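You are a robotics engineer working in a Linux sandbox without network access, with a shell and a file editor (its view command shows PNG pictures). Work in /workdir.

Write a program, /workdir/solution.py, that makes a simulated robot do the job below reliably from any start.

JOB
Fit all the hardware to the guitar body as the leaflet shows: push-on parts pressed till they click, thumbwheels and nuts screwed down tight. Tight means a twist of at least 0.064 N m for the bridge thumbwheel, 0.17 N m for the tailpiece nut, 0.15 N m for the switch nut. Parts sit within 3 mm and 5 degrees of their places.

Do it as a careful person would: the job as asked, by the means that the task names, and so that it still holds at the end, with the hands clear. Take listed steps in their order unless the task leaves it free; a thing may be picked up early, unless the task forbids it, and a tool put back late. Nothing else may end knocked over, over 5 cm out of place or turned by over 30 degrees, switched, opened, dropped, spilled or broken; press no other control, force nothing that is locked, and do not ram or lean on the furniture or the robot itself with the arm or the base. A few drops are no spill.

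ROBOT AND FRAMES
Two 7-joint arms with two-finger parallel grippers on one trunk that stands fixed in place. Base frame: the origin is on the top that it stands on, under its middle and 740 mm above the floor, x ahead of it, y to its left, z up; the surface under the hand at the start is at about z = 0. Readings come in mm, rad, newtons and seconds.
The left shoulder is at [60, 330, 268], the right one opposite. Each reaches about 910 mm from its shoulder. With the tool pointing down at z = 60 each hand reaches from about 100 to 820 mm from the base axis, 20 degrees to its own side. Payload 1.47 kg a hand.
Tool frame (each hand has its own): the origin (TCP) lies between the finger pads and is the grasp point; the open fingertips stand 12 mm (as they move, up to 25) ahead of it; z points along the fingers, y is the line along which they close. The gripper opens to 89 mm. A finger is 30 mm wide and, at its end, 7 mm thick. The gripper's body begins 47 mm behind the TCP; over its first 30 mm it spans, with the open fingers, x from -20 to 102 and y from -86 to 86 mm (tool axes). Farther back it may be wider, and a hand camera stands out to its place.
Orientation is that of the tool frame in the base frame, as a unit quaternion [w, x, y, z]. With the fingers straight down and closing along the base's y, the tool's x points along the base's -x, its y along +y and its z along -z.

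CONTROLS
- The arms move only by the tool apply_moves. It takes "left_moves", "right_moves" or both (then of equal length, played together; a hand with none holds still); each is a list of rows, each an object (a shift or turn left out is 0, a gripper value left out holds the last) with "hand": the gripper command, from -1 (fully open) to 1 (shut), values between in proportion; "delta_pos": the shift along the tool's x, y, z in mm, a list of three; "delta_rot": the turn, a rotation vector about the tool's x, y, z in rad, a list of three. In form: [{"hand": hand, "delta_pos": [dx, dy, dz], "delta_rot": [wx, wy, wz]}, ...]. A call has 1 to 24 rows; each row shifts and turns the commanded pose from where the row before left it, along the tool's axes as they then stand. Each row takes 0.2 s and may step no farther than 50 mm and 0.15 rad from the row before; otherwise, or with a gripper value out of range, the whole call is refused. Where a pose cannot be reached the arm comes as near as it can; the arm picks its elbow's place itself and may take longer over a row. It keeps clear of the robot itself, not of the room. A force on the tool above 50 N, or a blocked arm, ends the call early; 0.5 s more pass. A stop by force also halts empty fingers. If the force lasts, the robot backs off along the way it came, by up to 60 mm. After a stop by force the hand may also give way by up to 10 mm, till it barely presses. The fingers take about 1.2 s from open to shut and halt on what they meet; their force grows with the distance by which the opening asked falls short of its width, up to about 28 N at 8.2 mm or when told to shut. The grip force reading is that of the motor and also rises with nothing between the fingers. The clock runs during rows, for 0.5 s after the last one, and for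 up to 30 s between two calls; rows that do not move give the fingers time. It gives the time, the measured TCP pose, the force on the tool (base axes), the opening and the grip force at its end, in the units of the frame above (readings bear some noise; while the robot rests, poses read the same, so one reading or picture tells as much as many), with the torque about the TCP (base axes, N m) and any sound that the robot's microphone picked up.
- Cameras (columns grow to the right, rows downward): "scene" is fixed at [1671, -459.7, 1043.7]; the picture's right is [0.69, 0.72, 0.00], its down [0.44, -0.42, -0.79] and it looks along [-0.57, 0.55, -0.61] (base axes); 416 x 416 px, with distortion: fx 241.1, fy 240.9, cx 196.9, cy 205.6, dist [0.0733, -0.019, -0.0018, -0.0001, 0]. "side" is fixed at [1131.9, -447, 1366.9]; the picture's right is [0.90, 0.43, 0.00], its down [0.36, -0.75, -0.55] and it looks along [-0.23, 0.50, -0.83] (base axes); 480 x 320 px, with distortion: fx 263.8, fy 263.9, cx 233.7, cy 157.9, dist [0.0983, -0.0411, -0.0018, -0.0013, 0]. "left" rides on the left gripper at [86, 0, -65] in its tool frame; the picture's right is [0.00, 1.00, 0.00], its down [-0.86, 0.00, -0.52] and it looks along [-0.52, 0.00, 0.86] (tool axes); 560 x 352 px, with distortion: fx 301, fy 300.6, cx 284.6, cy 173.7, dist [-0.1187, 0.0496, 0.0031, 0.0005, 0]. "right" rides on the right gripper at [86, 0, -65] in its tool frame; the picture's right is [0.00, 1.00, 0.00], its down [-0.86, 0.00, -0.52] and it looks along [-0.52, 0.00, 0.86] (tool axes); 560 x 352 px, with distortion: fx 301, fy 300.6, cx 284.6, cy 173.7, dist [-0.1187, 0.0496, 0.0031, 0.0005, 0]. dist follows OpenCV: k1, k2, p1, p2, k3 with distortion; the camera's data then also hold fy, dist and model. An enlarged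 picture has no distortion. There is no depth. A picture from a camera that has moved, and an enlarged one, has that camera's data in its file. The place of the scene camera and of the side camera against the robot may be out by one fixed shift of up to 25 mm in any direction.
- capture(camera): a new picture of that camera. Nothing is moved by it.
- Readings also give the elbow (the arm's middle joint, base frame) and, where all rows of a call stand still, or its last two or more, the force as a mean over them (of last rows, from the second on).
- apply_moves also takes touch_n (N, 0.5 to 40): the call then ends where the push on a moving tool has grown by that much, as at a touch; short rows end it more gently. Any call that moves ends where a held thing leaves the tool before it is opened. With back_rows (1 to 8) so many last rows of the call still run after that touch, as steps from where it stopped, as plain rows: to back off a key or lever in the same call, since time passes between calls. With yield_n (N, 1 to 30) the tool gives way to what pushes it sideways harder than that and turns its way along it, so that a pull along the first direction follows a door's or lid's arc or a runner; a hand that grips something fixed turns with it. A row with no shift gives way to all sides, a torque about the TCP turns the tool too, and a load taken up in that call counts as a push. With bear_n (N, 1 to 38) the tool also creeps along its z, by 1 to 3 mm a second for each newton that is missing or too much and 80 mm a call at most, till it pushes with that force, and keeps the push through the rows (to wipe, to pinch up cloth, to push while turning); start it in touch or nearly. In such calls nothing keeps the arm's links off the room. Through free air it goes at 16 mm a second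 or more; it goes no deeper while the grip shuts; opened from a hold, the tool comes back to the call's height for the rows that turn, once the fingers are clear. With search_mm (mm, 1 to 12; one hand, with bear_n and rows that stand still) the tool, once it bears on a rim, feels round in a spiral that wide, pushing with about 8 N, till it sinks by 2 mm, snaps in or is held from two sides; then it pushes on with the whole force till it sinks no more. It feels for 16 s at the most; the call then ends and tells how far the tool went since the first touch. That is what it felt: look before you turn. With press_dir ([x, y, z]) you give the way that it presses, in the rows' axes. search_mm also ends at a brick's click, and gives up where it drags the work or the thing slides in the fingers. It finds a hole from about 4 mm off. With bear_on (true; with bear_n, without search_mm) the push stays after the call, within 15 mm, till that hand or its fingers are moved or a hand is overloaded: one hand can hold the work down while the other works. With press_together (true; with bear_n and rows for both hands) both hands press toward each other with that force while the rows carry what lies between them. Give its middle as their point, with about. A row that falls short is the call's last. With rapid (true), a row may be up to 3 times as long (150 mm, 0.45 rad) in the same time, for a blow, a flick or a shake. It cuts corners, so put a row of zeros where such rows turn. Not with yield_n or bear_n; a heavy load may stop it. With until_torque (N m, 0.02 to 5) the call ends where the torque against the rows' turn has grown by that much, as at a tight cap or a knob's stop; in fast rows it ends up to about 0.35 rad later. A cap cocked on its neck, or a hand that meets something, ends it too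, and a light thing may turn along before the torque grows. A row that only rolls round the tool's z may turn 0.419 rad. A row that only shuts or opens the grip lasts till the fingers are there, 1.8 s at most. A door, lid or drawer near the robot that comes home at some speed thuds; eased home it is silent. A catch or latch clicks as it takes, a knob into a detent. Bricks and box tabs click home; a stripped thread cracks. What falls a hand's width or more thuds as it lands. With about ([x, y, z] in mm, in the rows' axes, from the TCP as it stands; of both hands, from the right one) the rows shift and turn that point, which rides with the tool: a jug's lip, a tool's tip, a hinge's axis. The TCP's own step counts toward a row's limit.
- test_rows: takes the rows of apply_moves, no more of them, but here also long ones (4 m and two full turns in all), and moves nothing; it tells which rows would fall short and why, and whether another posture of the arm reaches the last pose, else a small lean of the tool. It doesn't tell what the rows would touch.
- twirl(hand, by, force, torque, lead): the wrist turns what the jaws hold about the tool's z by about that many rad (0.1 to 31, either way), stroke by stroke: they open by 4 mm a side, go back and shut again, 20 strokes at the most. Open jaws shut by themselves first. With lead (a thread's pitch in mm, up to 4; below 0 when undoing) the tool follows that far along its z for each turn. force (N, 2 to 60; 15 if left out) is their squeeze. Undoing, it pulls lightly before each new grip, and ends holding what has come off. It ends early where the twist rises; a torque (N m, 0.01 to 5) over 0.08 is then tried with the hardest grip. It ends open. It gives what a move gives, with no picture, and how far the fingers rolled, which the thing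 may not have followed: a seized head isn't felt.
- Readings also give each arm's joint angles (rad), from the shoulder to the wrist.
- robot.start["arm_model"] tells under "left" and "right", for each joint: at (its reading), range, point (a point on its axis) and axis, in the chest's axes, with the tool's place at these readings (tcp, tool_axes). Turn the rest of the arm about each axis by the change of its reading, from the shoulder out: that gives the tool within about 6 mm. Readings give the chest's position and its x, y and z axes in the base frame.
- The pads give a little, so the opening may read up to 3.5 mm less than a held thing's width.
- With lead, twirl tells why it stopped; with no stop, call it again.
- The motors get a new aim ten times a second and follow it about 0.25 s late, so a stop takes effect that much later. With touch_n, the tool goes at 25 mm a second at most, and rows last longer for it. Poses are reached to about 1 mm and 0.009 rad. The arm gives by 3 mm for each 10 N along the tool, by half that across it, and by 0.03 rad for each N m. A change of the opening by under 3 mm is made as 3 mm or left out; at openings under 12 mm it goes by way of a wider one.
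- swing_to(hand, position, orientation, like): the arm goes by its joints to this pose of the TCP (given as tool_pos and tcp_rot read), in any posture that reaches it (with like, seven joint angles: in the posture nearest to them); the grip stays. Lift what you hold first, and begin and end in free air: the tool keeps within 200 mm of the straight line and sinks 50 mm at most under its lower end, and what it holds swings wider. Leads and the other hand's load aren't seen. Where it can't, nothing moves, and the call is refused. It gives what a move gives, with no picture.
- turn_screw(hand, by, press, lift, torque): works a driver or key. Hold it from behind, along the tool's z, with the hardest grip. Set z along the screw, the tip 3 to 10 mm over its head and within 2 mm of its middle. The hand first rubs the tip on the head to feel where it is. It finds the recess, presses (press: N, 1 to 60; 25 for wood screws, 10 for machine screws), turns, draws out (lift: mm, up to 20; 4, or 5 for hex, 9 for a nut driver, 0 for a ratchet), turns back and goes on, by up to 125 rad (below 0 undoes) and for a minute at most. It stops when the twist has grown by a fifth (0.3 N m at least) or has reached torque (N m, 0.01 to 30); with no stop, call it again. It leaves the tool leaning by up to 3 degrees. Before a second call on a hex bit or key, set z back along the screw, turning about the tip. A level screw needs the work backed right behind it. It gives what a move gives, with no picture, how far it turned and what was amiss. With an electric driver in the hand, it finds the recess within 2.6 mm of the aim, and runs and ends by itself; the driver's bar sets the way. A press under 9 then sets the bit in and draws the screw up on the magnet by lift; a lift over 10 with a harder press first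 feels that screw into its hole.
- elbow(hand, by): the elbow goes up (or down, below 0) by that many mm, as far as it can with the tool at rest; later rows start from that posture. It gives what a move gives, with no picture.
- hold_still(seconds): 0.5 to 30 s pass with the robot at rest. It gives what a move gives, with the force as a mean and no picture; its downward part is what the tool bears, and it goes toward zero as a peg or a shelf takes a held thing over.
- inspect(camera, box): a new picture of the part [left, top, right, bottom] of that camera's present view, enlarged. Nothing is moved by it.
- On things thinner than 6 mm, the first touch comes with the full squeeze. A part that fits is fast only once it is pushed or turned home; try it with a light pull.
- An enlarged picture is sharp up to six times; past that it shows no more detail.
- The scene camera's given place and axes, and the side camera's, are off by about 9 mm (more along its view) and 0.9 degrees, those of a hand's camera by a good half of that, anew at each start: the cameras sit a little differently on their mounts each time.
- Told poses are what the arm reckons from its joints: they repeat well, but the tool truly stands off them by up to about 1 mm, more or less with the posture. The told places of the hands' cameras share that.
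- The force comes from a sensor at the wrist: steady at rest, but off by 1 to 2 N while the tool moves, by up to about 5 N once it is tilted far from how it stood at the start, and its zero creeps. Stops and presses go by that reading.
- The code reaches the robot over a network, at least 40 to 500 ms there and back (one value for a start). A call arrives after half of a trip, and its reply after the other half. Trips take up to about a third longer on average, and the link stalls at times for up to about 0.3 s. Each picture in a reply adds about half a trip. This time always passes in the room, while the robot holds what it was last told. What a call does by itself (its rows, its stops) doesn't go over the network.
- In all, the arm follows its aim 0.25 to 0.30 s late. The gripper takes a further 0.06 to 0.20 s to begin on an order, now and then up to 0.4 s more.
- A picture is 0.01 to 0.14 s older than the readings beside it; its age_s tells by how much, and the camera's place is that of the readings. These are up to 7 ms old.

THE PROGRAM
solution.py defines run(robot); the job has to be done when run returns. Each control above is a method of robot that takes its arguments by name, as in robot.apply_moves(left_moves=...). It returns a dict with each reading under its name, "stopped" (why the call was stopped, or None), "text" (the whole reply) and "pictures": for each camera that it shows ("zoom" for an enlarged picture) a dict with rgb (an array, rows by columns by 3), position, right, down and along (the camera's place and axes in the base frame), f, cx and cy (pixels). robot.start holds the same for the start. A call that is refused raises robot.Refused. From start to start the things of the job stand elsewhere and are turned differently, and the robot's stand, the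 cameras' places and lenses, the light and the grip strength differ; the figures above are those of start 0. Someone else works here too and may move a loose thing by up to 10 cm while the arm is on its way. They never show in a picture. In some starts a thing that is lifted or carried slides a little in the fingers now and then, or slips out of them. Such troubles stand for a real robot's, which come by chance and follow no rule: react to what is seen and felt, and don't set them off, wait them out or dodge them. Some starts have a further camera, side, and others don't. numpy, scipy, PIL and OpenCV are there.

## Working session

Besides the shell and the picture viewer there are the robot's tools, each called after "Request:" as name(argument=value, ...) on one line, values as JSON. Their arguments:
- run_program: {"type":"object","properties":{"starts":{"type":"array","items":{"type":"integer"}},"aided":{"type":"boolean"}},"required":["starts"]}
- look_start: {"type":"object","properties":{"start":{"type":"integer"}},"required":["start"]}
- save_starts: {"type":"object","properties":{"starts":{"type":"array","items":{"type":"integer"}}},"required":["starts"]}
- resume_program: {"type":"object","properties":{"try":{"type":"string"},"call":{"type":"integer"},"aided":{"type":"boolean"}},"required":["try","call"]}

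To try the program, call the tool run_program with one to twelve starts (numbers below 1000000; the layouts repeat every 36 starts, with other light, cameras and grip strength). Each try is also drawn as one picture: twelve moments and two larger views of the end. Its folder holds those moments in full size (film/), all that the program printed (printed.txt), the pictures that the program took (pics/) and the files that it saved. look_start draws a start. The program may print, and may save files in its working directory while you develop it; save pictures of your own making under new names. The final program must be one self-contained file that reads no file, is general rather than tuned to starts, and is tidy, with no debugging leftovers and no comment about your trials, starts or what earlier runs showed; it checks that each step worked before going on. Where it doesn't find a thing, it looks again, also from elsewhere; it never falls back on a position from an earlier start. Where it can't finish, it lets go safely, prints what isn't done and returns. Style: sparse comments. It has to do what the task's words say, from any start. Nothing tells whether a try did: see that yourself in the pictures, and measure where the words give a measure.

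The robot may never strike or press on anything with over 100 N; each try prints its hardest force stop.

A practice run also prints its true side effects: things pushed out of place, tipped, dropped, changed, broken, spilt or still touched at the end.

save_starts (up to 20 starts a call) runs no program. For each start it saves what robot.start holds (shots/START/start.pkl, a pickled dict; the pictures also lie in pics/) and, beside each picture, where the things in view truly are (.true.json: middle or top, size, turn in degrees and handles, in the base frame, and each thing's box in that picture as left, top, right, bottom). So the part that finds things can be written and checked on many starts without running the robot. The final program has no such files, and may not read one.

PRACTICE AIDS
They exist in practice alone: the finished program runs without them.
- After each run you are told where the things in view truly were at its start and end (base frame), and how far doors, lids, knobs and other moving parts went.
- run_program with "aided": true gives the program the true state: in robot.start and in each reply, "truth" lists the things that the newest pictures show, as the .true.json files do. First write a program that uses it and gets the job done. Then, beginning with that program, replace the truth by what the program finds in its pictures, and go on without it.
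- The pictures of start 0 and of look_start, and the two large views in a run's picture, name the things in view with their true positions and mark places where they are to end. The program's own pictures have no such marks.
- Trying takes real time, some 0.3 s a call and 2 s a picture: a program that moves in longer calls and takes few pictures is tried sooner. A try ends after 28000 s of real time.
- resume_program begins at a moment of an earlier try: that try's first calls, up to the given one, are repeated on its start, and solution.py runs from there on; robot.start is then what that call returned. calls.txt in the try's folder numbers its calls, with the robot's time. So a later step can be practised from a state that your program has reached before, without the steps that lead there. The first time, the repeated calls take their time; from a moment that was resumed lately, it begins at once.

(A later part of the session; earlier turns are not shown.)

```bash
cd /workdir; cat src/30_models.py src/40_finding.py src/90_run.py; cat dev/spy.py; cat log.sh pic.py; cat dev/off.py
```

```text
# ---------------------------------------------------------------- the guitar and its hardware (mm)

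TOP = 42.
BODY = curve([176, 35.3, 164.4, 37.1, 157.9, 43.3, 159.4, 51.3, 166.4, 59.2, 184.4, 66, 200.5, 75, 208.7, 83.4,
              207, 93.3, 196.6, 105.7, 180.1, 116.2, 159.1, 124.5, 136.4, 127.2, 110, 125.1, 83.6, 119.2, 60.5, 111.5,
              37.4, 109.1, 17.6, 111.2, -2.2, 117.5, -22.1, 127.9, -45, 139.3, -71.5, 147.6, -101.2, 151.7,
              -129.1, 147.2, -151.8, 137.1, -171.6, 120.3, -188.2, 95.9, -200.3, 68.1, -206.8, 36.8, -209.3, 3.7,
              -210.1, -32.7, -205.9, -64.1, -197.6, -90.7, -183.3, -116.2, -161.9, -136.7, -138.3, -150.2,
              -114.4, -153.8, -88, -150.1, -65.2, -142.4, -45.8, -131.4, -25.7, -120.2, -2.2, -113.2, 20.9, -111.6,
              44, -113.6, 66.9, -118.7, 93.4, -122.8, 119.9, -122.4, 142.8, -119.3, 156.9, -113, 165, -104.7,
              166.7, -95.4, 160.1, -88.1, 147.9, -76.5, 137.9, -66.7, 133.6, -58.4, 136.4, -49.1, 143, -40.8,
              151.2, -36.7, 162.8, -35.5, 176, -35.7], 420, closed=False)
PLATE = curve([-43.9, 20.7, -49.9, 20, -54.7, 16.4, -59, 12.7, -59.7, 7.4, -57.4, 1.2, -52.6, -3.7, -47.6, -6.3,
               -29.5, -12.9, -9, -19.5, 10.4, -25.1, 26.2, -29.5, 39.8, -31.9, 51.6, -32.3, 64, -31.3, 72.9, -28.8,
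               76.9, -25.3, 79, -19.7, 78.8, -14.1, 76.1, -6.3, 70.4, 2.8, 62.8, 11.9, 57, 16.7, 50.1, 19.5,
               42.1, 20.7], 80, closed=False)
CAVITIES, POTS = (-26, 68), ((-158, -82), (-132, -121), (-100, -87), (-72, -122))
SWITCH = (128, 90)
GUITAR = Shape(
    [lathe((2.35, 43), (2.35, 61.7), (1.45, 63.1), at=(-76, v)) for v in (37, -37)]
    + [lathe((2.9, 43), (2.9, 63.5), (1.8, 65.2), at=(-124, v)) for v in (41, -41)]
    + [lathe((3, 44), (3, 54.3), (2, 55.8), at=pot) for pot in POTS]
    + [lathe((2.5, 50), (2.5, 55.6), (1.6, 57), at=(u, -78)) for u in (12, 92)]
    + [lathe((5.5, 44), (5.5, 52), at=SWITCH), lathe((3.6, 52), (3.6, 58), at=SWITCH),
       lathe((2, 58), (2, 68.8), (1.27, 70), at=SWITCH)],
    [raised(oblong(w, h, at=(u, 0)), z) for u in CAVITIES for w, h, z in ((40.5, 72, 41.55), (6.8, 20.8, 26.4))]
    + [raised(circle(1.85, (u, v), 8), 26.4) for u in (120, 162) for v in (18, -18)],
    [raised(BODY, 40.73)], step=2.)


def bores(r, height, *places):
    """The two mouths of holes that go right through."""
    return [raised(circle(r, (x, 0))[::way], z) for x in places for z, way in ((height, 1), (0, -1))]


def row(length, y, z):
    return np.array([[x, y, z] for x in np.linspace(-length / 2, length / 2, 9)])


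class Kind:
    """A sort of part. Its frame has the origin under its middle, z up and x along its length.

    The fingers close across `width` with their tips at the height `hold`; `skin` is where its colour shows."""

    def __init__(self, name, colour, solids, loops, skin, width, hold, period=0.):
        self.name, self.colour, self.skin, self.width, self.hold, self.period = name, colour, skin, width, hold, period
        self.shape = Shape(solids, loops, step=2. if period else 1.)
        self.points = np.concatenate(solids)
        self.planes = faces(self.points)
        self.base, self.height = solids[0][:, 2].max(), self.points[:, 2].max()
        self.radius = np.linalg.norm(self.points[:, :2], axis=1).max()
        self.middle = self.height / 2 * Z

    def resting(self, roll):
        """Its pose on a level top when rolled about its x."""
        R = turn(roll * X)
        return Pose([0, -(R @ self.middle)[1], -(self.points @ R[2]).min()], R)

    def bottom(self, pose):
        return pose(self.points)[:, 2].min()

    def likeness(self, views, pose):
        """How well the colour at that place suits it, from 0 to 1."""
        tints = []
        for view in views:
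            r, g, b = view.colours(pose(self.skin)).T + 4
            tints.append([np.median(r + g + b) / 3 / view.grey, np.percentile(g / r, 25), np.median((g - b) / r)])
        tint = np.mean(tints, 0)
        return math.exp(-(((tint - tint.clip(*np.transpose(self.colour))) / [0.15, 0.07, 0.08]) ** 2).sum())


def rim(r, z):
    return raised(circle(r + 0.01), z + 0.01)


def knob(name, colour):
    return Kind(name, colour, [lathe((11.25, 0), (11.25, 14.9), (0.3, 18.8))],
                [rim(11.25, 14.9), rim(3.3, 0)[::-1]], np.r_[rim(7.5, 13), rim(4, 15)], 22.7, 3.6)


def pickup(name, colour):
    bobbins = [prism(oblong(70, 18.7, 9.35, (0, y)), 21, 27.3) for y in (9.5, -9.5)]
    poles = [raised(circle(2.55, (x, y), 8), 27.4) for x in range(-25, 26, 10) for y in (9.45, -9.45)]
    return Kind(name, colour, [prism(oblong(68, 36), 0, 21)] + bobbins, poles,
                np.concatenate([row(50, y, 27) for y in (-15.5, -3.5, 3.5, 15.5)]), 38.1, 18, math.pi)


# Colours, as bounds on the lightness against the surroundings, on green / red and on (green - blue) / red.
BLACK, DARK = [(0, .45), (.65, 9), (-9, .25)], [(0, 1.), (.65, 9), (-9, .13)]
CREAM, CHROME = [(1.2, 9), (.8, 9), (-9, .25)], [(.6, 9), (.75, 9), (-9, .15)]
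BRASS, ORANGE = [(.5, 9), (.68, 9), (-9, 9)], [(.3, 9), (.42, .62), (.3, 9)]
RED, MAROON, ANY = [(0, 9), (0, .4), (-9, .2)], [(0, 9), (0, .75), (-9, .12)], [(-9, 9)] * 3

WHEEL = Kind('thumbwheel', BRASS, [lathe((11.2, 0), (10.75, 7.9))], bores(2.8, 7.9, 0), rim(7, 7.7), 22.9, 2)
NUT = Kind('tailpiece nut', CHROME, [lathe((11.25, 0), (11.25, 10.2), (8.95, 13.7), (0.3, 16))],
           [rim(8.95, 13.7), rim(3.3, 0)[::-1]], np.r_[rim(7, 13), rim(4, 14)], 22.2, 2.5)
COLLAR = Kind('switch nut', DARK, [lathe((12.05, 0), (12.05, 9))], bores(6.05, 9, 0), rim(9, 8.7), 24.4, 2.5)
WASHER = Kind('switch washer', CREAM, [lathe((17.4, 0), (17.4, 2))], bores(6.1, 2, 0), rim(13, 2), 34.8, -3)
TIP = Kind('switch tip', RED, [lathe((5.6, 0), (6.1, 2.9), (6.1, 15.8), (4.45, 19), (0.3, 19.4))],
           [rim(2.4, 0)[::-1]], np.r_[rim(2.5, 7), rim(2.5, 13)], 12.2, 8)
HOLDER = Kind('holder', DARK, [lathe((9.9, 0), (9.9, 4.3))], bores(6.5, 4.3, 0), rim(8.2, 4), 20, 1)
TAILPIECE = Kind('tailpiece', DARK, [prism(oblong(103.6, 19, 8.3), 0, 13.3)], bores(4.05, 13.3, -41, 41),
                 row(64, 0, 12), 18.7, 3.6, math.pi)
BRIDGE = Kind('bridge', ANY, [prism(oblong(89.3, 13.6, 5.3), 0, 10.2), prism(oblong(60.3, 6.5), 10.2, 14.6)],
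              bores(3.1, 10.2, -37, 37) + [raised(oblong(61, 9.3), 10.21)], row(60, 0, 6), 13.9, 3, math.pi)
RING = Kind('pickup ring', CREAM, [prism(oblong(91.7, 49.9, 3.3), 0, 7.75)],
            [raised(oblong(71.4, 39.5), 7.75), raised(oblong(71.4, 39.5)[::-1], 0)],
            raised(oblong(82, 44.7, 4), 7.5), 49.9, 2, math.pi)
GUARD = Kind('pickguard', MAROON, [prism(PLATE, 0, 3.7)], bores(3.15, 3.7, -40, 40),
             np.r_[row(90, 10, 3), row(60, -6, 3) + 20 * X], 53, -5, 2 * math.pi)
BLACK_KNOB, ORANGE_KNOB = knob('black knob', BLACK), knob('orange knob', ORANGE)
BLACK_PICKUP, CREAM_PICKUP = pickup('black pickup', DARK), pickup('cream pickup', CREAM)
LOOKALIKES = ((WHEEL, NUT, COLLAR, BLACK_KNOB, ORANGE_KNOB, HOLDER), (TAILPIECE, BRIDGE), (BLACK_PICKUP, CREAM_PICKUP))


class Seat:
    """A part's place on the guitar, and the heights of its underside where it meets its post,
    where it comes to rest on it and where it is home."""

    def __init__(self, kind, at, meets, rests, home, torque=0., clicks=False):
        self.kind, self.meets, self.rests, self.home, self.torque, self.clicks = kind, meets, rests, home, torque, clicks
        self.pose = flat(*at, home, math.pi / 2 if kind.period == math.pi else 0)


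LEAFLET = ([Seat(WHEEL, (-76, v), 63.1, 45.7, 42.6, torque=0.09) for v in (37, -37)]
           + [Seat(TAILPIECE, (-124, 0), 65.2, 42.4, 42.4)]
           + [Seat(NUT, (-124, v), 65.2, 61.4, 55.5, torque=0.22) for v in (41, -41)]
           + [Seat(BRIDGE, (-76, 0), 63.1, 50.4, 50.4)]
           + [Seat(kind, (u, 0), TOP, 27.5, 26.3, clicks=True) for kind, u in zip((CREAM_PICKUP, BLACK_PICKUP), CAVITIES)]
           + [Seat(RING, (u, 0), 53.6, 43.3, 41.9, clicks=True) for u in CAVITIES]
           + [Seat(GUARD, (52, -78), 57, 52, 50, clicks=True), Seat(WASHER, SWITCH, 70, 53, 42.2),
              Seat(COLLAR, SWITCH, 70, 50.4, 44.3, torque=0.2), Seat(TIP, SWITCH, 70, 65, 60.3, clicks=True)]
           + [Seat(kind, pot, 55.8, 49.7, 44.6, clicks=True) for kind, pot in zip([BLACK_KNOB] * 2 + [ORANGE_KNOB] * 2, POTS)])


# ---------------------------------------------------------------- finding things

LEVELS = (0, 8, 18, 26, TOP)  # the table, the boards, their pegs, the cavities' floors and the guitar's top


def rough_guitar(views):
    """Where the guitar's outline best encloses what is blue-green in the views."""
    cell, votes, best = 4., [], (-1.,)
    x, y = np.meshgrid(np.arange(200, 860, cell), np.arange(-500, 500, cell))
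    grid = np.dstack([x, y, np.full_like(x, TOP)])
    for view in views:
        seen = view.shows(grid.reshape(-1, 3)).reshape(x.shape)
        r, g, b = np.moveaxis(view.colours(grid) + 10, -1, 0)
        teal = np.log((g + b) / r)
        low, high = np.percentile(teal[seen], [30, 97])
        votes.append(seen * np.clip(4 * (teal - low) / (high - low) - 1.5, -1, 1))
    votes = np.mean(votes, 0).astype(np.float32)
    for yaw in np.arange(0, 2 * math.pi, 0.05):
        outline = flat(0, 0, 0, yaw)(raised(BODY, 0))[:, :2] / cell + 60
        mask = cv2.fillPoly(np.zeros((121, 121), np.float32), [outline.round().astype(np.int32)], 1)
        score = cv2.filter2D(votes, -1, 2 * mask - cv2.dilate(mask, np.ones((13, 13))), borderType=cv2.BORDER_CONSTANT)
        best = max(best, (score.max(), x.flat[score.argmax()], y.flat[score.argmax()], 0., yaw))
    return flat(*best[1:])


def calibrate(hand, centre):
    """Finds how the camera truly sits on the hand, from the guitar seen all round and from the fingers.

    Returns the guitar's pose, or None if the pictures don't show it."""
    def mount(x):
        pose = Pose().nudged(x)
        return Pose(pose.p, pose.R * [1, 1, 1 - x[6] / 100])

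    views, ends, outward = [], [], hand.azimuth(centre) + math.pi
    hand.white = np.ones(3)
    for spin, pitch, away in ((-2.4, 0, 300), (-1.2, 0, 270), (0, 0.45, 340), (2.4, 0.15, 280), (1.2, 0.3, 240)):
        hand.travel(hand.facing(centre, down(outward + spin, pitch), away))
        views.append(hand.look())
    guess = rough_guitar(views)
    sights = [(v, GUITAR, lambda x, v=v, i=i: (guess.nudged(x[:6] + x[13 + 6 * i:19 + 6 * i]), v.told @ mount(x[6:])))
              for i, v in enumerate(views)]
    spread = [15, 15, 0, 0, 0, 5] + [8, 8, 8, 1.5, 1.5, 1.5]
    x, support = fit(sights, np.zeros(43), spread + [0] * 31, (24, 16, 10, 6, 3))
    if support.mean() < 0.6:
        return None
    hand.mount = mount(x[6:])
    hand.travel(hand.eased(Pose(guess([0, -35, 220]), down(outward, 0.3))))
    for width in (20, 45, 89):
        hand.open_to(width)
        shape = finger_ends(hand.width)
        view = hand.zoom(hand.pose(shape.P))
        ends.append((view, shape, lambda x, v=view, tool=hand.pose: (tool, v.told @ mount(x[6:]))))
        view.covers = []
    x, _ = fit(sights + ends, x, spread + [1] + [0.5, 0.5, 0.5, 0.1, 0.1, 0.1] * 5, (16, 10, 5, 3, 3))
    hand.mount, guitar = mount(x[6:]), guess.nudged(x[:6])
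    beside = guitar(raised(BODY[np.abs(BODY[:, 0]) < 130] * [1, 1.25], 0))
    grey = np.concatenate([v.colours(beside[v.shows(beside)]) for v in views if v.shows(beside).any()]) + 1
    hand.white = np.median(grey / grey.mean(1, keepdims=True), 0)
    return guitar


class Chart:
    """A picture laid out on one level, with its edges sorted into eight directions."""

    CELL = 1.25

    def __init__(self, view, centre, half, z):
        self.view, self.z = view, z
        n = math.ceil(half / self.CELL)
        steps = np.arange(-n, n + 1) * self.CELL
        self.corner = np.array(centre[:2]) + steps[0]
        self.grid = np.stack([*np.meshgrid(steps + centre[0], steps + centre[1]), np.full((len(steps),) * 2, z)], -1)
        self.seen = view.shows(self.grid.reshape(-1, 3)).reshape(self.grid.shape[:2])
        smooth = cv2.GaussianBlur(view.rgb, (0, 0), max(0.3, 0.4 * view.scale(np.r_[centre[:2], z])))
        rgb = view.pixels(view.project(self.grid), smooth)
        light = np.sqrt(rgb.mean(2) / 100 + 0.25)
        gx, gy = cv2.Sobel(rgb, -1, 1, 0) / 4, cv2.Sobel(rgb, -1, 0, 1) / 4
        xx, yy, xy = (gx * gx).sum(2), (gy * gy).sum(2), (gx * gy).sum(2)
        self.edges = (xx + yy) / (xx + yy + (20 * light) ** 2) * self.seen
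        across = np.arctan2(2 * xy, xx - yy) / 2
        self.layers = np.array([cv2.GaussianBlur(self.edges * (np.cos(across - k * math.pi / 8) ** 8 - 0.27) / 0.73,
                                                 (0, 0), 0.8) for k in range(8)], np.float32)

    def cast(self, points):
        """The cells in which these points appear."""
        eye = self.view.camera.p
        return ((eye + (points - eye) * (self.z - eye[2]) / (points[..., 2:] - eye[2]))[..., :2] - self.corner) / self.CELL

    def match(self, shape, pose, reach):
        """How well the shape's edges match for each shift of up to `reach` cells."""
        index = shape.visible(pose.inverse()(self.view.camera.p))
        weight = np.cumsum(shape.weight[index])
        index = index[np.searchsorted(weight, (np.arange(64) + 0.5) / 64 * weight[-1])]
        at = self.cast(pose(shape.P[index]))
        dx, dy = (self.cast(pose(shape.P[index] + 0.1 * shape.T[index])) - at).T
        layer = np.round(np.arctan2(dx, -dy) / math.pi * 8).astype(int) % 8
        windows = np.lib.stride_tricks.sliding_window_view(self.layers, (2 * reach + 1,) * 2, (1, 2))
        j, i = (at.round().astype(int) - reach).clip(0, windows.shape[1] - 1).T
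        return windows[layer, i, j].mean(0)


def matches(kind, view, centre, radius, rolls=(0,), count=3):
    """The poses round `centre`, on its level, in which the part's edges show best, with their scores."""
    chart = Chart(view, centre, radius + kind.radius + kind.height + 5, centre[2] + kind.height / 2)
    reach, found = math.ceil(radius / Chart.CELL), []
    for roll in rolls:
        rest = kind.resting(roll)
        period = 2 * math.pi if abs(math.sin(roll)) > 0.5 else kind.period
        yaws = np.linspace(0, period, max(1, math.ceil(period * max(kind.radius, 14) / 4.5)), endpoint=False)
        scores = np.array([chart.match(kind.shape, flat(*centre, yaw) @ rest, reach) for yaw in yaws])
        best = scores.max(0)
        i, j = np.nonzero((best == ndimage.maximum_filter(best, 11)) & (best > 0.2))
        for k in np.argsort(-best[i, j])[:count]:
            shift = np.array([j[k] - reach, i[k] - reach, 0]) * Chart.CELL
            found.append((best[i[k], j[k]], flat(*(centre + shift), yaws[scores[:, i[k], j[k]].argmax()]) @ rest))
    return sorted(found, key=lambda f: -f[0])


def candidates(kind, view, centre, radius, rolls):
    """Likely poses of the part round `centre`, each with its merit by shape and colour."""
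    found = []
    for _, pose in matches(kind, view, centre, radius, rolls):
        pose, support = align(kind.shape, [view], pose, [3, 3, 5, 0, 0, 0 if is_round(kind, pose) else 5], (6, 4, 3))
        found.append((support * (0.3 + 0.7 * kind.likeness([view], pose)), pose))
    return sorted(found, key=lambda f: -f[0])


def upright(pose):
    return pose.R[2, 2] > 0.8


def is_round(kind, pose):
    return not kind.period and upright(pose)


def settle(kind, views, guess):
    """The best fit in two views, for a guess from the first, whatever the part lies or leans on."""
    eye, middle, axes = views[0].camera.p, guess(kind.middle), turn(heading(guess.R[:, 0]) * Z)
    starts, spread = [(level, np.zeros(3)) for level in LEVELS], [3, 3, 2, 0, 0, 0]
    if kind.period:
        broad = kind.width > 30
        starts += [(0, way * lean) for way in (1, -1) for lean in [0.06 * i * Y for i in range(1, 6)] + [0.18 * X] * broad]
        spread[3:] = 6 * broad, 6, 6
    elif not upright(guess):
        spread[3:] = 3, 0, 15
    if not upright(guess):
        starts += [(level, math.pi * Z) for level in LEVELS]
    fits = []
    for level, spin in starts:
        R = turn(axes @ spin) @ guess.R
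        z = level - ((kind.points - kind.middle) @ R[2]).min()
        at = eye + (middle - eye) * (z - eye[2]) / (middle - eye)[2]
        fits.append(align(kind.shape, views, Pose(at - R @ kind.middle, R), spread, axes=axes))
    pose, support = max(fits, key=lambda f: f[1] - 0.03 * (slant(f[0], guess) > 0.06))
    level = min(LEVELS, key=lambda z: abs(z - kind.bottom(pose)))
    if slant(pose, guess) < (0.06 if kind.period else 0.3) and abs(level - kind.bottom(pose)) < 3.5:
        R = turn(np.cross(pose.R @ guess.R[2], Z)) @ pose.R
        pose = Pose(pose(kind.middle) - R @ kind.middle, R)
        pose, _ = align(kind.shape, views[1:], pose.shifted((level - kind.bottom(pose)) * Z), [3, 3, 0, 0, 0, spread[5]])
    return pose, support


def slant(a, b):
    """The angle between what points up in a part at two poses."""
    return math.acos(min(1., a.R[2] @ b.R[2]))


def identify(kind, views, guess):
    """The part's pose if both views bear it out, better than any of its lookalikes; else None."""
    def merit(kind, guess):
        pose, support = settle(kind, views, guess)
        return support * (0.55 + 0.45 * kind.likeness(views, pose)), pose

    own, pose = merit(kind, guess)
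    rivals = [k for group in LOOKALIKES if kind in group and upright(guess) for k in group if k is not kind]
    others = [merit(k, guess.shifted((kind.middle - k.middle)))[0] for k in rivals]
    note('identify', kind.name, round(own, 2), np.round(others, 2), pose(kind.middle), 'tilt', round(slant(pose, Pose()), 2))
    return pose if own > max([0.48] + others) else None


def run(robot):
    job = Job(robot)
    try:
        job.work(LEAFLET)
    except (Lost, Trouble, robot.Refused) as trouble:
        print(f'Stopping: {trouble}.')
        job.recover()
    for hand in job.hands:
        hand.park()
    left = job.doubts + [f'{seat.kind.name} not fitted' for seat in LEAFLET if seat not in job.fitted]
    print('Not done: ' + '; '.join(left) + '.' if left else 'All the hardware is fitted.')


# ---- dev logging
import pickle, re
np.set_printoptions(precision=2, suppress=True, linewidth=200)
LOG = []
TAG = ['']
HANDS = {}
class Spy:
    def __init__(s, robot, verbose=True):
        CLOCK[0] = s
        s.robot, s.start, s.Refused, s.n, s.last, s.verbose = robot, robot.start, robot.Refused, 0, robot.start, verbose
    def __getattr__(s, name):
        f = getattr(s.robot, name)
        def call(**kw):
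            r = f(**kw); s.n += 1
            if name in ('capture', 'inspect'):
                h = kw['camera']; p = dict(r['pictures'][h if name == 'capture' else 'zoom'])
                p['rgb'] = cv2.imencode('.jpg', p['rgb'], [1, 95])[1]
                p.update(n=s.n, hand=h, tag=TAG[0], truth=r.get('truth'), **{k: s.last.get(h + '_' + k) for k in ('tool_pos', 'tcp_rot', 'grip_width', 'joint angles')})
                if h in HANDS: p.update(mount=(HANDS[h].mount.p, HANDS[h].mount.R), white=HANDS[h].white)
                LOG.append(p)
            elif name != 'test_rows':
                s.last = r
                h = kw.get('hand') or ('left' if 'left_moves' in kw else 'right')
                opts = {k: v for k, v in kw.items() if not k.endswith('_moves') and k not in ('like', 'orientation', 'hand')}
                extra = [l for l in r['text'].split('\n') if l.strip() and not re.match(r'(time|left_|right_|chest|left joints|right joints|stopped|strokes)', l)]
                if s.verbose: print(f"  #{s.n} t={r['time']:.0f} {name} {h[0]} {opts or ''} p={r[h+'_tool_pos']} F={r[h+'_wrist_force']} Mz={r[h+'_moment'][2]} w={r[h+'_grip_width']} g={r[h+'_grasp_force']} e={r[h+'_elbow'][2]:.0f}/{r[h+'_joint angles'][2]:.1f} {'STOP:'+re.sub(r'stopped in |[(].*?hand[)]: |; the commanded.*', '', r['stopped']).replace('the force on the tool changed by as much as was asked','touch') if r['stopped'] else ''} {extra or ''}")
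            return r
        return call
def dump(): pickle.dump(LOG, open('log.pkl', 'wb'))
CLOCK = [None]
def note(*a):
    TAG[0] = str(a[0])
    print(f'#{CLOCK[0].n}', *a)
import builtins
_OUT = []
def print(*a):
    with open('out.txt', 'a') as f: builtins.print(*a, file=f)
    if a and isinstance(a[0], str) and a[0].startswith(('Trying', 'Stopping', 'Not done', 'All the', 'Traceback')): builtins.print(*a)
#!/bin/bash
# log.sh RUN from to : calls and notes between call numbers
f=$(ls -d /workdir/runs/*$1* | head -1)/out.txt
awk -v a=$2 -v b=$3 '{ if (match($0,/#[0-9]+/)) n=substr($0,RSTART+1,RLENGTH-1)+0; if (n>=a && n<=b) print }' $f | sed -E "s/apply_moves /mv/; s/swing_to /sw/; s/\{'position[^}]*\}//; s/, 'press_dir[^]]*\]//; s/ t=[0-9]+//; s/ Mz=[-0-9.]+//; s/ g=0\.[0-9]//; s/ e=[-0-9./]+//; s/\{'touch_n': 4\}/T/; s/array//g; s/ +/ /g; s/, /,/g" | cut -c1-200
#!/usr/bin/env python3
# pic.py RUN cols scale n n a-b ... : pictures by Spy number
exec(open('/workdir/dev/off.py').read())
run=os.path.basename(glob.glob(f'/workdir/runs/*{sys.argv[1]}*')[0]) if (os:=__import__('os')) else 0
L=load(run); sel=[]
for a in sys.argv[4:]:
    lo,hi=(map(int,a.split('-')) if '-' in a else (int(a),int(a))); sel+=[p for p in L if lo<=p['n']<=hi]
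ims=[]
for p in sel:
    im=(255*(p['rgb'][:,:,::-1]/p['white'][::-1]/255).clip(0,1)**.7).astype(np.uint8).copy() if 'white' in p else p['rgb'][:,:,::-1].copy()
    im=cv2.resize(im,(560,352)); cv2.putText(im,str(p['n']),(3,22),0,.8,(0,255,255),2); ims.append(im)
mont(ims,'/workdir/tmp/a.png',int(sys.argv[2]),float(sys.argv[3]))
import sys, glob, pickle, time; sys.path[:0]=['/workdir/dev','/workdir/tmp']
for f in sorted(glob.glob('/workdir/src/*.py')): exec(compile(open(f).read(),f,'exec'))
from viz import *
def load(run):
    L=pickle.load(open(glob.glob(f'/workdir/runs/{run}*/log.pkl')[0] if '_' not in run else f'/workdir/runs/{run}/log.pkl','rb'))
    L=[p for p in L if p['tcp_rot']]
    for p in L:
        p['rgb']=cv2.imdecode(p['rgb'],1)
        w,x,y,z=p['tcp_rot']; p['tool']=Pose(p['tool_pos'],Rotation.from_quat([x,y,z,w]).as_matrix())
    return L
def view(p,mount=None):
    return View(p,mount or Pose(*p['mount']),[(p['tool'], finger(side, p['grip_width']), 1.5) for side in (1,-1)],p.get('white',1.))
SURVEY=['016_start14']+[f'017_start{s}' for s in (4,9,13,22,27,65,108)]
def cal2(run,h):
    c=pickle.load(open('/workdir/tmp/cal2.pkl','rb'))[run,h]; return Pose(*c[:2]),Pose(*c[2:])
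KINDS={'saddle bridge':BRIDGE,'tailpiece':TAILPIECE,'switch washer':WASHER,'black pickup':BLACK_PICKUP,'cream pickup':CREAM_PICKUP,'pickup ring':RING,'bridge thumbwheel':WHEEL,'tailpiece nut':NUT,'volume knob':ORANGE_KNOB,'tone knob':BLACK_KNOB,'switch nut':COLLAR,'switch tip':TIP,'pickguard':GUARD}
def things(L):
    T=[]
    for p in L:
        t=p['truth'] or []
        for o in (t['things'] if isinstance(t,dict) else t):
            if not any(o['name']==q['name'] and distance(o['centre'],q['centre'])<5 for q in T): T.append(o)
    return T
PAIRS=['018_start63']+[f'019_start{s}' for s in (59,36,52,48,43,44)]
def small(p,c,lim=4.):
    v=view(p); s=lim/v.scale(np.array(c,float))
    if s>=1: return v
    q=dict(p); H,W=p['rgb'].shape[:2]; w,h=round(W*s),round(H*s); sx,sy=w/W,h/H
    q['rgb']=cv2.resize(p['rgb'],(w,h),interpolation=cv2.INTER_AREA); q['f']=p['f']*sx; q['fy']=p.get('fy',p['f'])*sy; q['cx']=(p['cx']+.5)*sx-.5; q['cy']=(p['cy']+.5)*sy-.5
    return view(q)
def note(*a): pass
```

```bash
cd /workdir; grep -v '^  #' runs/021_start4/out.txt | sed 's/array//g; s/  */ /g' | cut -c1-170 | head -330
```

```text
#52 == thumbwheel [-76. 37. 42.6]
#52 lead thumbwheel [517.6 364.79 0.83] 0.88
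#54 above [(0.97, ([519., 365., 12.]))]
#54 grip own 0.0 crowd 0.01 strain 0.08 roll 1.23
#58 identify thumbwheel 0.65 [0.23 0.19 0.3 0.3 0.17] [517.61 364.82 11.95] tilt 0.0
#58 grip own 0.0 crowd 0.06 strain 0.03 roll 0.71
#67 held [ 0.36 -0.44 0.83] [ 0. -0. -0.] 0.86 [-1.07 -0.52 2.16] [-0. -0.02 0. ] 0.91
#67 guitar [517.29 33.68 -1.11] 94.01 support 0.79
#70 probe [0. 0.] off [ 0.07 -0.03] proud 16.0
#76 eased 0.5
#87 guitar [516.64 31.76 -1.1 ] 94.08 support 0.81
#87 check proud [ 0.05 -0.1 0.87] support 0.8 colour 0.35
#87 == thumbwheel [-76. -37. 42.6]
#87 lead thumbwheel [519.95 422.07 12.14] 0.86
#90 above [(0.97, ([519., 423., 11.]))]
#90 grip own 0.0 crowd 0.23 strain 0.05 roll -0.98
#94 identify thumbwheel 0.83 [0.24 0.2 0.41 0.41 0.17] [519.72 422.02 11.95] tilt 0.0
#94 grip own 0.0 crowd 0.27 strain 0.05 roll -0.98
#103 held [-0.03 0.82 0.6 ] [ 0. -0. -0.] 0.82 [-2.12 0.63 2.48] [ 0. -0.03 0. ] 0.89
#103 guitar [517.79 34.11 -0.41] 94.26 support 0.66
#106 probe [0. 0.] off [ 0.12 -0.15] proud 15.2
#107 eased 15.1
#110 probe [1.2 0. ] off [ 1.45 -0.76] proud 15.2
#111 eased 15.2
#114 probe [-1.2 0. ] off [-1.32 1.09] proud -1.7
#124 guitar [516.53 31.73 -1.09] 94.31 support 0.83
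#124 check proud [ 0.02 -0.01 0.65] support 0.78 colour 0.04
#124 == tailpiece [-124. 0. 42.4]
#124 lead tailpiece [437.49 426.69 1.71] 0.78
#127 above [(0.79, ([437., 426., 11.])), (0.35, ([432., 408., 9.])), (0.31, ([435., 448., 17.]))]
#127 grip own 0.0 crowd 1.23 strain 0.0 roll -0.26
#131 identify tailpiece 0.73 [0.3] [437.2 427.06 14.65] tilt 0.0
#131 grip own 0.0 crowd 0.78 strain 0.0 roll -0.25
#140 held [-0.64 0.58 0.62] [-0. 0. 0.] 0.71 [-2.22 0.32 2.82] [-0. -0.01 0. ] 0.83
#140 guitar [516.98 34.02 -1.01] 94.29 support 0.86
#143 probe [0. 0.] off [0.09 0.9 ] proud 0.0
#157 pressed 42 heard False proud 0.6
#163 guitar [516.68 34.12 -1.15] 94.23 support 0.83
#163 check proud [ 0.03 0.48 -2.6 ] support 0.77 colour 1.0
#177 pressed 42 heard False proud 1.0
#183 guitar [516.94 33.86 -0.88] 94.2 support 0.83
#183 check proud [-0.06 0.69 -1.89] support 0.72 colour 1.0
#195 pressed 42 heard False proud 0.7
#201 guitar [516.93 33.91 -1.18] 94.22 support 0.81
#201 check proud [-0.07 0.66 -0.52] support 0.67 colour 1.0
#201 == tailpiece nut [-124. 41. 55.5]
#201 lead tailpiece nut [462.37 305.11 13.44] 0.68
#204 above [(0.76, ([463., 305., 14.]))]
#204 grip own 0.0 crowd 0.03 strain 0.0 roll 0.06
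#208 identify tailpiece nut 0.68 [0.55 0.47 0.33 0.33 0.49] [463.14 305.03 16. ] tilt 0.0
#208 grip own 0.0 crowd 0.0 strain 0.0 roll 0.06
#217 held [0.45 0.27 1.25] [-0. -0. 0.] 0.71 [-1.39 0.15 2.66] [ 0. -0.03 0. ] 0.75
#217 guitar [517.58 33.23 -1.12] 94.03 support 0.79
#220 probe [0. 0.] off [-0.4 0.05] proud 1.5
#222 eased -2.1
#236 guitar [517.5 33.27 -0.98] 94.1 support 0.85
#236 check proud [ 0.17 0.02 -0.95] support 0.81 colour 1.0
#236 == tailpiece nut [-124. -41. 55.5]
#236 lead tailpiece nut [ 648.77 -257.86 7.68] 0.65
#240 above [(0.51, ([ 647., -261., 33.])), (0.39, ([ 638., -242., 12.]))]
#240 grip own 0.6 crowd 2.87 strain 0.04 roll -0.89
#244 identify tailpiece nut 0.49 [0.47 0.27 0.26 0.26 0.32] [ 648.64 -262.71 34. ] tilt 0.0
#244 grip own 0.6 crowd 2.38 strain 0.04 roll -0.88
Trying again: something is in the way of the fingers at the tailpiece nut.
#254 above [(0.53, ([ 648., -261., 34.])), (0.46, ([ 640., -245., 34.])), (0.18, ([ 631., -276., 40.]))]
#254 grip own 0.6 crowd 3.32 strain 0.2 roll 2.0
#258 identify tailpiece nut 0.4 [0.43 0.25 0.33 0.22 0.26] [ 647.19 -259.01 34. ] tilt 0.0
#261 above [(0.57, ([ 641., -350., 45.])), (0.33, ([ 561., -272., 35.])), (0.16, ([ 560., -179., 29.]))]
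#261 grip own 0.6 crowd 1.34 strain 0.02 roll 0.55
#265 identify tailpiece nut 0.45 [0.58 0.36 0.31 0.31 0.21] [ 642.76 -354.81 34. ] tilt 0.0
#265 lead tailpiece nut [ 648.77 -257.86 7.68] 0.65
#268 above [(0.52, ([ 648., -261., 33.])), (0.46, ([ 640., -244., 27.]))]
#268 grip own 0.6 crowd 3.02 strain 0.2 roll 2.0
#272 identify tailpiece nut 0.38 [0.45 0.25 0.36 0.22 0.25] [ 647.28 -259.2 34. ] tilt 0.0
#272 lead tailpiece nut [461.04 360.67 13.92] 0.64
#276 above [(0.79, ([463., 361., 13.]))]
#276 grip own 0.0 crowd 0.01 strain 0.02 roll -0.6
#280 identify tailpiece nut 0.72 [0.45 0.36 0.32 0.32 0.44] [463.69 360.36 16. ] tilt 0.0
#280 grip own 0.0 crowd 0.04 strain 0.02 roll -0.6
#289 held [-0.28 -0.19 0.35] [-0. -0. -0.] 0.75 [-2.21 -0.29 1.76] [ 0. -0.03 0. ] 0.8
#289 guitar [517.64 33.98 -0.78] 94.14 support 0.79
#292 probe [0. 0.] off [-0.22 -0.01] proud 1.8
#294 eased -1.6
#311 guitar [517.52 32.97 -0.8 ] 94.02 support 0.83
#311 check proud [ 0.18 0.01 -1.11] support 0.83 colour 1.0
#311 == bridge [-76. 0. 50.4]
#311 lead bridge [367.86 325.69 1.8 ] 0.8
#314 above [(0.8, ([369., 326., 10.])), (0.67, ([370., 327., 12.])), (0.55, ([379., 318., 8.]))]
#314 grip own 0.6 crowd 0.8 strain 0.04 roll -0.85
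#318 identify bridge 0.72 [0.17] [368.99 326.62 13.32] tilt 0.13
#318 grip own 0.6 crowd 0.84 strain 0.04 roll -0.86
#327 held [-1.13 -1.02 -0.18] [-0. 0. 0.] 0.65 [-1.64 -1. 0.5 ] [ 0. -0.01 0. ] 0.66
#327 guitar [516.7 33.91 -0.89] 94.0 support 0.84
#330 probe [0. 0.] off [ 0.71 -0.41] proud 0.6
#345 pressed 42 heard False proud 1.9
#351 guitar [516.47 33.91 -0.88] 94.02 support 0.84
#351 check proud [0.17 0.12 0.48] support 0.72 colour 1.0
#367 pressed 42 heard False proud 1.9
#373 guitar [516.6 33.97 -0.93] 93.98 support 0.84
#373 check proud [0.14 0.35 0.51] support 0.68 colour 1.0
#386 pressed 42 heard False proud 2.1
#392 guitar [516.6 34.02 -0.78] 94.02 support 0.84
#392 check proud [0.14 0.33 0.42] support 0.68 colour 1.0
#392 == cream pickup [-26. 0. 26.3]
#392 lead cream pickup [ 612.63 -362.48 8.64] 0.85
#396 above [(0.85, ([ 613., -362., 23.])), (0.66, ([ 603., -361., 22.])), (0.47, ([ 610., -381., 22.]))]
#396 grip own 0.6 crowd 1.28 strain 0.0 roll -0.08
#400 identify cream pickup 0.82 [0.45] [ 612.29 -361.82 21.65] tilt 0.0
#400 grip own 0.6 crowd 1.39 strain 0.0 roll -0.09
#409 held [ 0.42 -0.32 -0.83] [-0. 0. -0.] 0.77 [ 0.95 -0.33 -1.26] [-0. 0.01 0. ] 0.78
#409 guitar [518.04 32.85 0.29] 94.19 support 0.85
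#412 probe [0. 0.] off [-0.17 -0.62] proud 0.2
#422 pressed 23 heard True proud 0.8
#427 guitar [518.04 32.89 0.26] 94.22 support 0.86
#427 check proud [ 0.04 0.1 -0.03] support 0.68 colour 1.0
#427 == black pickup [68. 0. 26.3]
#427 lead black pickup [ 619.64 -262.4 5.99] 0.45
#430 above [(0.88, ([ 620., -263., 23.])), (0.69, ([ 629., -259., 22.])), (0.68, ([ 611., -267., 22.]))]
#430 grip own 0.15 crowd 0.98 strain 0.0 roll 0.3
#434 identify black pickup 0.83 [0.46] [ 619.65 -263.43 21.65] tilt 0.0
#434 grip own 0.15 crowd 0.84 strain 0.0 roll 0.3
#443 held [-0.3 -0.37 -1.07] [ 0. -0. -0.] 0.74 [ 0.17 -0.38 -1.51] [ 0. 0. -0.] 0.75
#443 guitar [518.13 33.33 0.45] 94.2 support 0.94
#446 probe [0. 0.] off [-0.8 -0.67] proud 0.4
#459 pressed 33 heard True proud 1.0
#465 guitar [518.01 33.25 0.31] 94.24 support 0.94
#465 check proud [-0.01 0.07 0.15] support 0.72 colour 1.0
#465 == pickup ring [-26. 0. 41.9]
#465 lead pickup ring [ 511.37 -407.4 7.46] 0.95
#468 above [(0.98, ([ 512., -407., 12.])), (0.74, ([ 514., -397., 12.])), (0.25, ([ 536., -388., 1.]))]
#468 grip own 0.6 crowd 0.51 strain 0.11 roll 1.49
#472 identify pickup ring 0.89 [] [ 512.19 -406.92 11.88] tilt 0.0
#472 grip own 0.6 crowd 0.52 strain 0.11 roll 1.49
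#481 held [ 0.42 0.93 -0.38] [ 0. -0. -0.] 0.87 [ 0.66 0.94 -0.58] [-0. -0. -0.] 0.88
#481 guitar [518.27 32.85 0.53] 94.2 support 0.89
#484 probe [0. 0.] off [-0.03 0.06] proud -0.4
#493 pressed 23 heard True proud 0.8
#497 guitar [518.16 32.98 0.57] 94.24 support 0.89
#497 check proud [0.05 0.06 0.25] support 0.92 colour 1.0
#497 == pickup ring [68. 0. 41.9]
#497 lead pickup ring [ 511.06 -269.67 5.47] 0.92
#500 above [(0.99, ([ 512., -270., 12.])), (0.74, ([ 522., -271., 12.])), (0.74, ([ 502., -269., 12.]))]
#500 grip own 0.0 crowd 0.09 strain 0.0 roll -0.18
#504 identify pickup ring 0.95 [] [ 511.75 -270.07 11.88] tilt 0.0
#504 grip own 0.0 crowd 0.06 strain 0.0 roll -0.18
#513 held [-0.47 0.01 -0.34] [-0. -0. -0.] 0.88 [-0.54 0.01 -0.3 ] [-0. -0. 0.] 0.88
#513 guitar [517.98 33.1 0.5 ] 94.18 support 0.92
#516 probe [0. 0.] off [-0.4 0.23] proud -0.3
#529 pressed 33 heard True proud 0.2
#535 guitar [518.05 33.11 0.21] 94.22 support 0.92
#535 check proud [0.11 0.01 0.23] support 0.92 colour 1.0
#535 == pickguard [ 52. -78. 50.]
#535 lead pickguard [ 410.8 -320.04 14.58] 0.89
#538 above [(0.9, ([ 411., -320., 19.])), (0.43, ([ 403., -345., 21.])), (0.39, ([ 402., -299., 13.]))]
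#538 grip own 0 crowd 1.0 strain 0.11 roll 1.46
#542 identify pickguard 0.9 [] [ 411.1 -319.57 19.85] tilt 0.0
#542 grip own 0 crowd 1.06 strain 0.11 roll 1.46
#551 held [-0.72 0.49 -0.12] [-0. -0. -0.01] 0.86 [-0.89 0.37 -0.87] [-0. -0.05 -0. ] 0.91
#551 guitar [518.37 33.13 1. ] 93.87 support 0.85
#554 probe [0. 0.] off [ 0.1 -0.38] proud -2.7
#570 pressed 33 heard True proud -0.3
#576 guitar [517. 32.4 -0.14] 94.04 support 0.85
#576 check proud [ 0.05 0.06 -0.71] support 0.87 colour 1.0
#576 == switch washer [128. 90. 42.2]
#576 lead switch washer [519.74 305.13 21.86] 0.96
#579 above [(0.97, ([519., 305., 22.]))]
#579 grip own 0.0 crowd 0.02 strain 0.08 roll -1.25
#583 identify switch washer 0.76 [] [519.81 303.29 19. ] tilt 0.0
#583 grip own 0.0 crowd 0.1 strain 0.08 roll -1.25
#592 held [-0.44 -1.05 -0.12] [ 0. 0. -0.] 0.83 [-0.82 -1.07 0.25] [ 0. -0. 0.] 0.84
#592 guitar [517.11 33.59 -0.63] 94.12 support 0.82
#595 probe [0. 0.] off [ 0.49 -0.81] proud -7.3
#609 pressed 42 heard False proud 0.5
#613 guitar [516.9 33.57 -0.85] 94.13 support 0.85
#613 check proud [-0.07 -0.21 1.22] support 0.88 colour 0.59
#628 pressed 42 heard False proud 0.7
#632 guitar [517. 33.66 -0.75] 94.12 support 0.84
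#632 check proud [0.14 0.21 1.39] support 0.88 colour 0.63
#647 pressed 42 heard False proud 0.6
#651 guitar [517.02 33.73 -0.84] 94.11 support 0.84
#651 check proud [-0.05 -0.16 1.14] support 0.87 colour 0.64
#651 == switch nut [128. 90. 44.3]
#651 lead switch nut [604.16 523.94 -7.98] 0.79
#655 above [(0.93, ([604., 522., 7.]))]
#655 grip own 0.0 crowd 0.0 strain 0.0 roll -0.08
#660 identify switch nut 0.82 [0.45 0.19 0.53 0.29 0.35] [604.11 521.45 4.5 ] tilt 0.0
#660 grip own 0.0 crowd 0.03 strain 0.03 roll 0.71
#669 held [0.32 0.09 0.41] [ 0. -0. 0.] 0.56 [-3.58 -0.27 3.67] [-0. -0.05 -0. ] 0.66
#669 guitar [516.81 33.62 -0.58] 94.13 support 0.8
#672 probe [0. 0.] off [-0.88 0.02] proud -0.1
#684 guitar [516.91 33.79 -1.04] 94.06 support 0.9
#684 check proud [ 0. 0.11 -1.38] support 0.8 colour 1.0
#684 == switch tip [128. 90. 60.3]
#684 lead switch tip [573.57 364.55 -4.79] 0.81
#688 above [(0.94, ([574., 364., 22.])), (0.56, ([575., 365., 5.]))]
#688 grip own 0.0 crowd 1.12 strain 0.0 roll -0.07
#692 identify switch tip 0.78 [] [574.63 364.77 17.7 ] tilt 0.0
#692 grip own 0.0 crowd 1.31 strain 0.0 roll -0.07
#701 held [ 0.23 -0.24 0.5 ] [ 0. -0. 0.] 0.69 [-1.2 -0.35 1.97] [ 0. 0. -0.] 0.76
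#701 guitar [516.96 33.65 -0.66] 94.12 support 0.85
#704 probe [0. 0.] off [ 1.2 -0.31] proud 2.6
#705 eased 2.2
#708 probe [1.2 0. ] off [ 1.34 -0.49] proud 4.4
#709 eased 4.4
#712 probe [-1.2 0. ] off [-0.78 0.65] proud 5.2
#713 eased 5.2
#716 probe [0.6 1.04] off [ 0.72 -0.86] proud 4.4
#720 eased 2.8
#721 eased 2.6
#725 probe [-0.6 -1.04] off [0.2 1.51] proud 5.1
#727 eased 5.1
#730 probe [-0.6 1.04] off [-0.35 -1.23] proud 5.2
#733 eased 2.6
#734 eased 2.4
#737 probe [ 0.6 -1.04] off [0.61 0.75] proud 4.6
#738 eased 4.7
#741 probe [2.3 0. ] off [ 2.6 -1.1] proud 4.9
#742 eased 4.9
#745 probe [1.76 1.48] off [ 1.36 -1.83] proud 5.0
#746 eased 4.9
#749 probe [0.4 2.27] off [ 0.07 -2.43] proud 4.9
#750 eased 4.9
#753 probe [-1.15 1.99] off [-2.18 -1.56] proud 5.0
#755 eased 5.0
#758 probe [-2.16 0.79] off [-1.8 0.14] proud 4.7
#759 eased 5.0
#762 probe [-2.16 -0.79] off [-1.24 1.98] proud 4.9
#763 eased 4.9
#766 probe [-1.15 -1.99] off [-0.03 2.18] proud 4.7
#767 eased 4.7
#770 probe [ 0.4 -2.27] off [1.05 1.65] proud 4.9
#771 eased 4.9
#774 probe [ 1.76 -1.48] off [2.62 1. ] proud 4.7
#775 eased 4.7
#780 held [-0.19 0.06 0.1 ] [-0. -0. -0.] 0.67 [-2.29 -0.09 2.34] [-0. 0.02 -0. ] 0.74
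#780 guitar [517. 33.8 -0.72] 94.08 support 0.85
#783 probe [0. 0.] off [0.45 0.27] proud 2.4
#784 eased 2.4
#787 probe [1.2 0. ] off [ 1.71 -0.79] proud 2.4
#788 eased 2.4
#791 probe [-1.2 0. ] off [-0.84 -0.11] proud 1.6
#794 eased -0.2
#808 pressed 23 heard True proud 0.4
#812 guitar [517.03 33.58 -0.69] 94.11 support 0.94
#812 check proud [ 0.07 0.12 -0.55] support 0.75 colour 1.0
#812 == black knob [-158. -82. 44.6]
#812 lead black knob [635.16 391.51 -4.48] 0.93
#816 above [(0.89, ([634., 391., 16.]))]
#816 grip own 0.0 crowd 0.32 strain 0.0 roll -0.11
#820 identify black knob 0.86 [0.36 0.26 0.46 0.47 0.39] [634.2 390.83 17.4 ] tilt 0.0
#820 grip own 0.0 crowd 0.32 strain 0.0 roll -0.11
#828 guitar [517.42 33.06 -0.39] 94.14 support 0.94
#830 set down 41.750446494307106
#837 above [(0.8, ([439., 15., 40.])), (0.07, ([461., 13., 77.])), (0.06, ([414., 24., 47.]))]
#837 grip own 0.0 crowd 0.12 strain 0.0 roll 0.05
#841 identify black knob 0.76 [0.32 0.23 0.36 0.42 0.25] [439.23 15.1 51.4 ] tilt 0.0
#841 grip own 0.0 crowd 0.22 strain 0.0 roll 0.05
#850 held [-0.36 0.35 -0.67] [-0. -0. -0.] 0.64 [-1.9 0.27 -0.15] [ 0. -0.17 -0. ] 0.7
#850 guitar [519.04 33.61 0.88] 93.88 support 0.78
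#854 held [ 0.42 -0.19 0.95] [ 0. -0. -0.] 0.64 [ 6.09 -0.27 -8.41] [-0. -0.53 0. ] 0.84
Trying again: the black knob has turned in the fingers.
#858 guitar [518.65 32.87 -0.12] 94.24 support 0.93
#861 set down 58.91675509405707
#866 above [(0.83, ([442., 22., 41.])), (0.46, ([446., 22., 33.])), (0.09, ([462., 13., 77.]))]
#866 grip own 0.0 crowd 0.28 strain 0.0 roll 0.04
#870 identify black knob 0.76 [0.28 0.23 0.36 0.42 0.29] [442.66 21.67 51.4 ] tilt 0.0
#870 grip own 0.0 crowd 0.49 strain 0.0 roll 0.04
#879 held [-0.48 0.85 -0.38] [ 0. -0. -0.] 0.64 [-2.6 0.68 0.62] [ 0. -0.17 -0. ] 0.73
#879 guitar [518.08 33.05 0.43] 94.18 support 0.81
#883 held [ 0.18 -0.44 0.17] [-0. -0. 0.] 0.7 [ 2.56 -0.21 -0.86] [-0. 0.22 -0. ] 0.72
#883 guitar [518.01 32.88 0.57] 94.25 support 0.8
#886 probe [0. 0.] off [0.32 0.14] proud 5.3
#888 eased 5.3
#892 probe [1.2 0. ] off [1.33 0.28] proud 5.5
#894 eased 5.5
#898 probe [-1.2 0. ] off [-0.84 -0.48] proud 5.0
#899 eased 5.0
#903 probe [0.6 1.04] off [ 1.25 -0.71] proud 5.3
#904 eased 5.3
#908 probe [-0.6 -1.04] off [-1.87 1.28] proud 4.6
#912 eased -4.5
#924 pressed 23 heard True proud 0.5
#930 guitar [517.89 33.17 0.38] 94.17 support 0.83
#930 check proud [-0.05 -0.04 0.09] support 0.78 colour 1.0
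#930 == black knob [-132. -121. 44.6]
#930 lead black knob [473.44 504.03 -9.16] 0.83
#935 above [(0.86, ([472., 503., 7.]))]
#935 grip own 0.0 crowd 0.2 strain 0.1 roll 1.44
#940 identify black knob 0.63 [0.33 0.26 0.44 0.35 0.44] [470.58 502.03 9.4 ] tilt 0.0
#940 grip own 0.0 crowd 0.22 strain 0.07 roll 1.17
#948 guitar [517.25 33.15 -0.5 ] 94.15 support 0.94
#950 set down 41.76786786968409
#957 above [(0.78, ([439., 17., 39.])), (0.07, ([462., 13., 73.])), (0.06, ([414., 43., 52.]))]
#957 grip own 0.0 crowd 0.1 strain 0.0 roll 0.04
#961 identify black knob 0.77 [0.31 0.23 0.36 0.42 0.25] [439.75 17.03 51.4 ] tilt 0.0
#961 grip own 0.0 crowd 0.23 strain 0.0 roll 0.05
#970 held [-0.66 0.84 -0.17] [ 0. 0. -0.] 0.59 [-3.08 0.65 1.28] [ 0. -0.13 -0. ] 0.69
#970 guitar [517.75 32.63 0.54] 94.3 support 0.8
#973 probe [0. 0.] off [-0.49 0.85] proud 4.8
#974 eased 4.8
#978 probe [1.2 0. ] off [0.97 0.3 ] proud 5.0
#980 eased 5.0
#984 probe [-1.2 0. ] off [-0.38 -0.38] proud 4.8
#985 eased 4.8
#988 probe [0.6 1.04] off [ 0.87 -1.53] proud 4.9
#989 eased 4.9
#992 probe [-0.6 -1.04] off [-0.68 0.47] proud 4.7
#994 eased 4.7
#999 probe [-0.6 1.04] off [ 0.1 -1.16] proud 4.6
#1000 eased 4.6
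#1004 probe [ 0.6 -1.04] off [0.7 0.75] proud 4.7
#1005 eased 4.7
#1009 probe [2.3 0. ] off [2.54 0.95] proud 5.1
#1010 eased 5.1
#1014 probe [1.76 1.48] off [ 2.35 -1.23] proud 5.0
#1015 eased 5.0
#1019 probe [0.4 2.27] off [ 1.98 -2.31] proud 4.9
#1021 eased 4.9
#1025 probe [-1.15 1.99] off [ 0.29 -1.95] proud 4.7
#1027 eased 4.7
#1031 probe [-2.16 0.79] off [-1.57 -1.53] proud 4.3
#1033 eased 4.3
#1037 probe [-2.16 -0.79] off [-2.45 0.39] proud 3.0
#1041 eased -5.3
#1051 pressed 13 heard True proud 0.9
#1057 guitar [517.73 32.9 0.07] 94.29 support 0.81
#1057 check proud [ 0.01 -0.14 0.27] support 0.79 colour 1.0
#1057 == orange knob [-100. -87. 44.6]
#1057 lead orange knob [616.64 447.03 0.71] 0.94
#1061 above [(0.91, ([616., 446., 16.]))]
```

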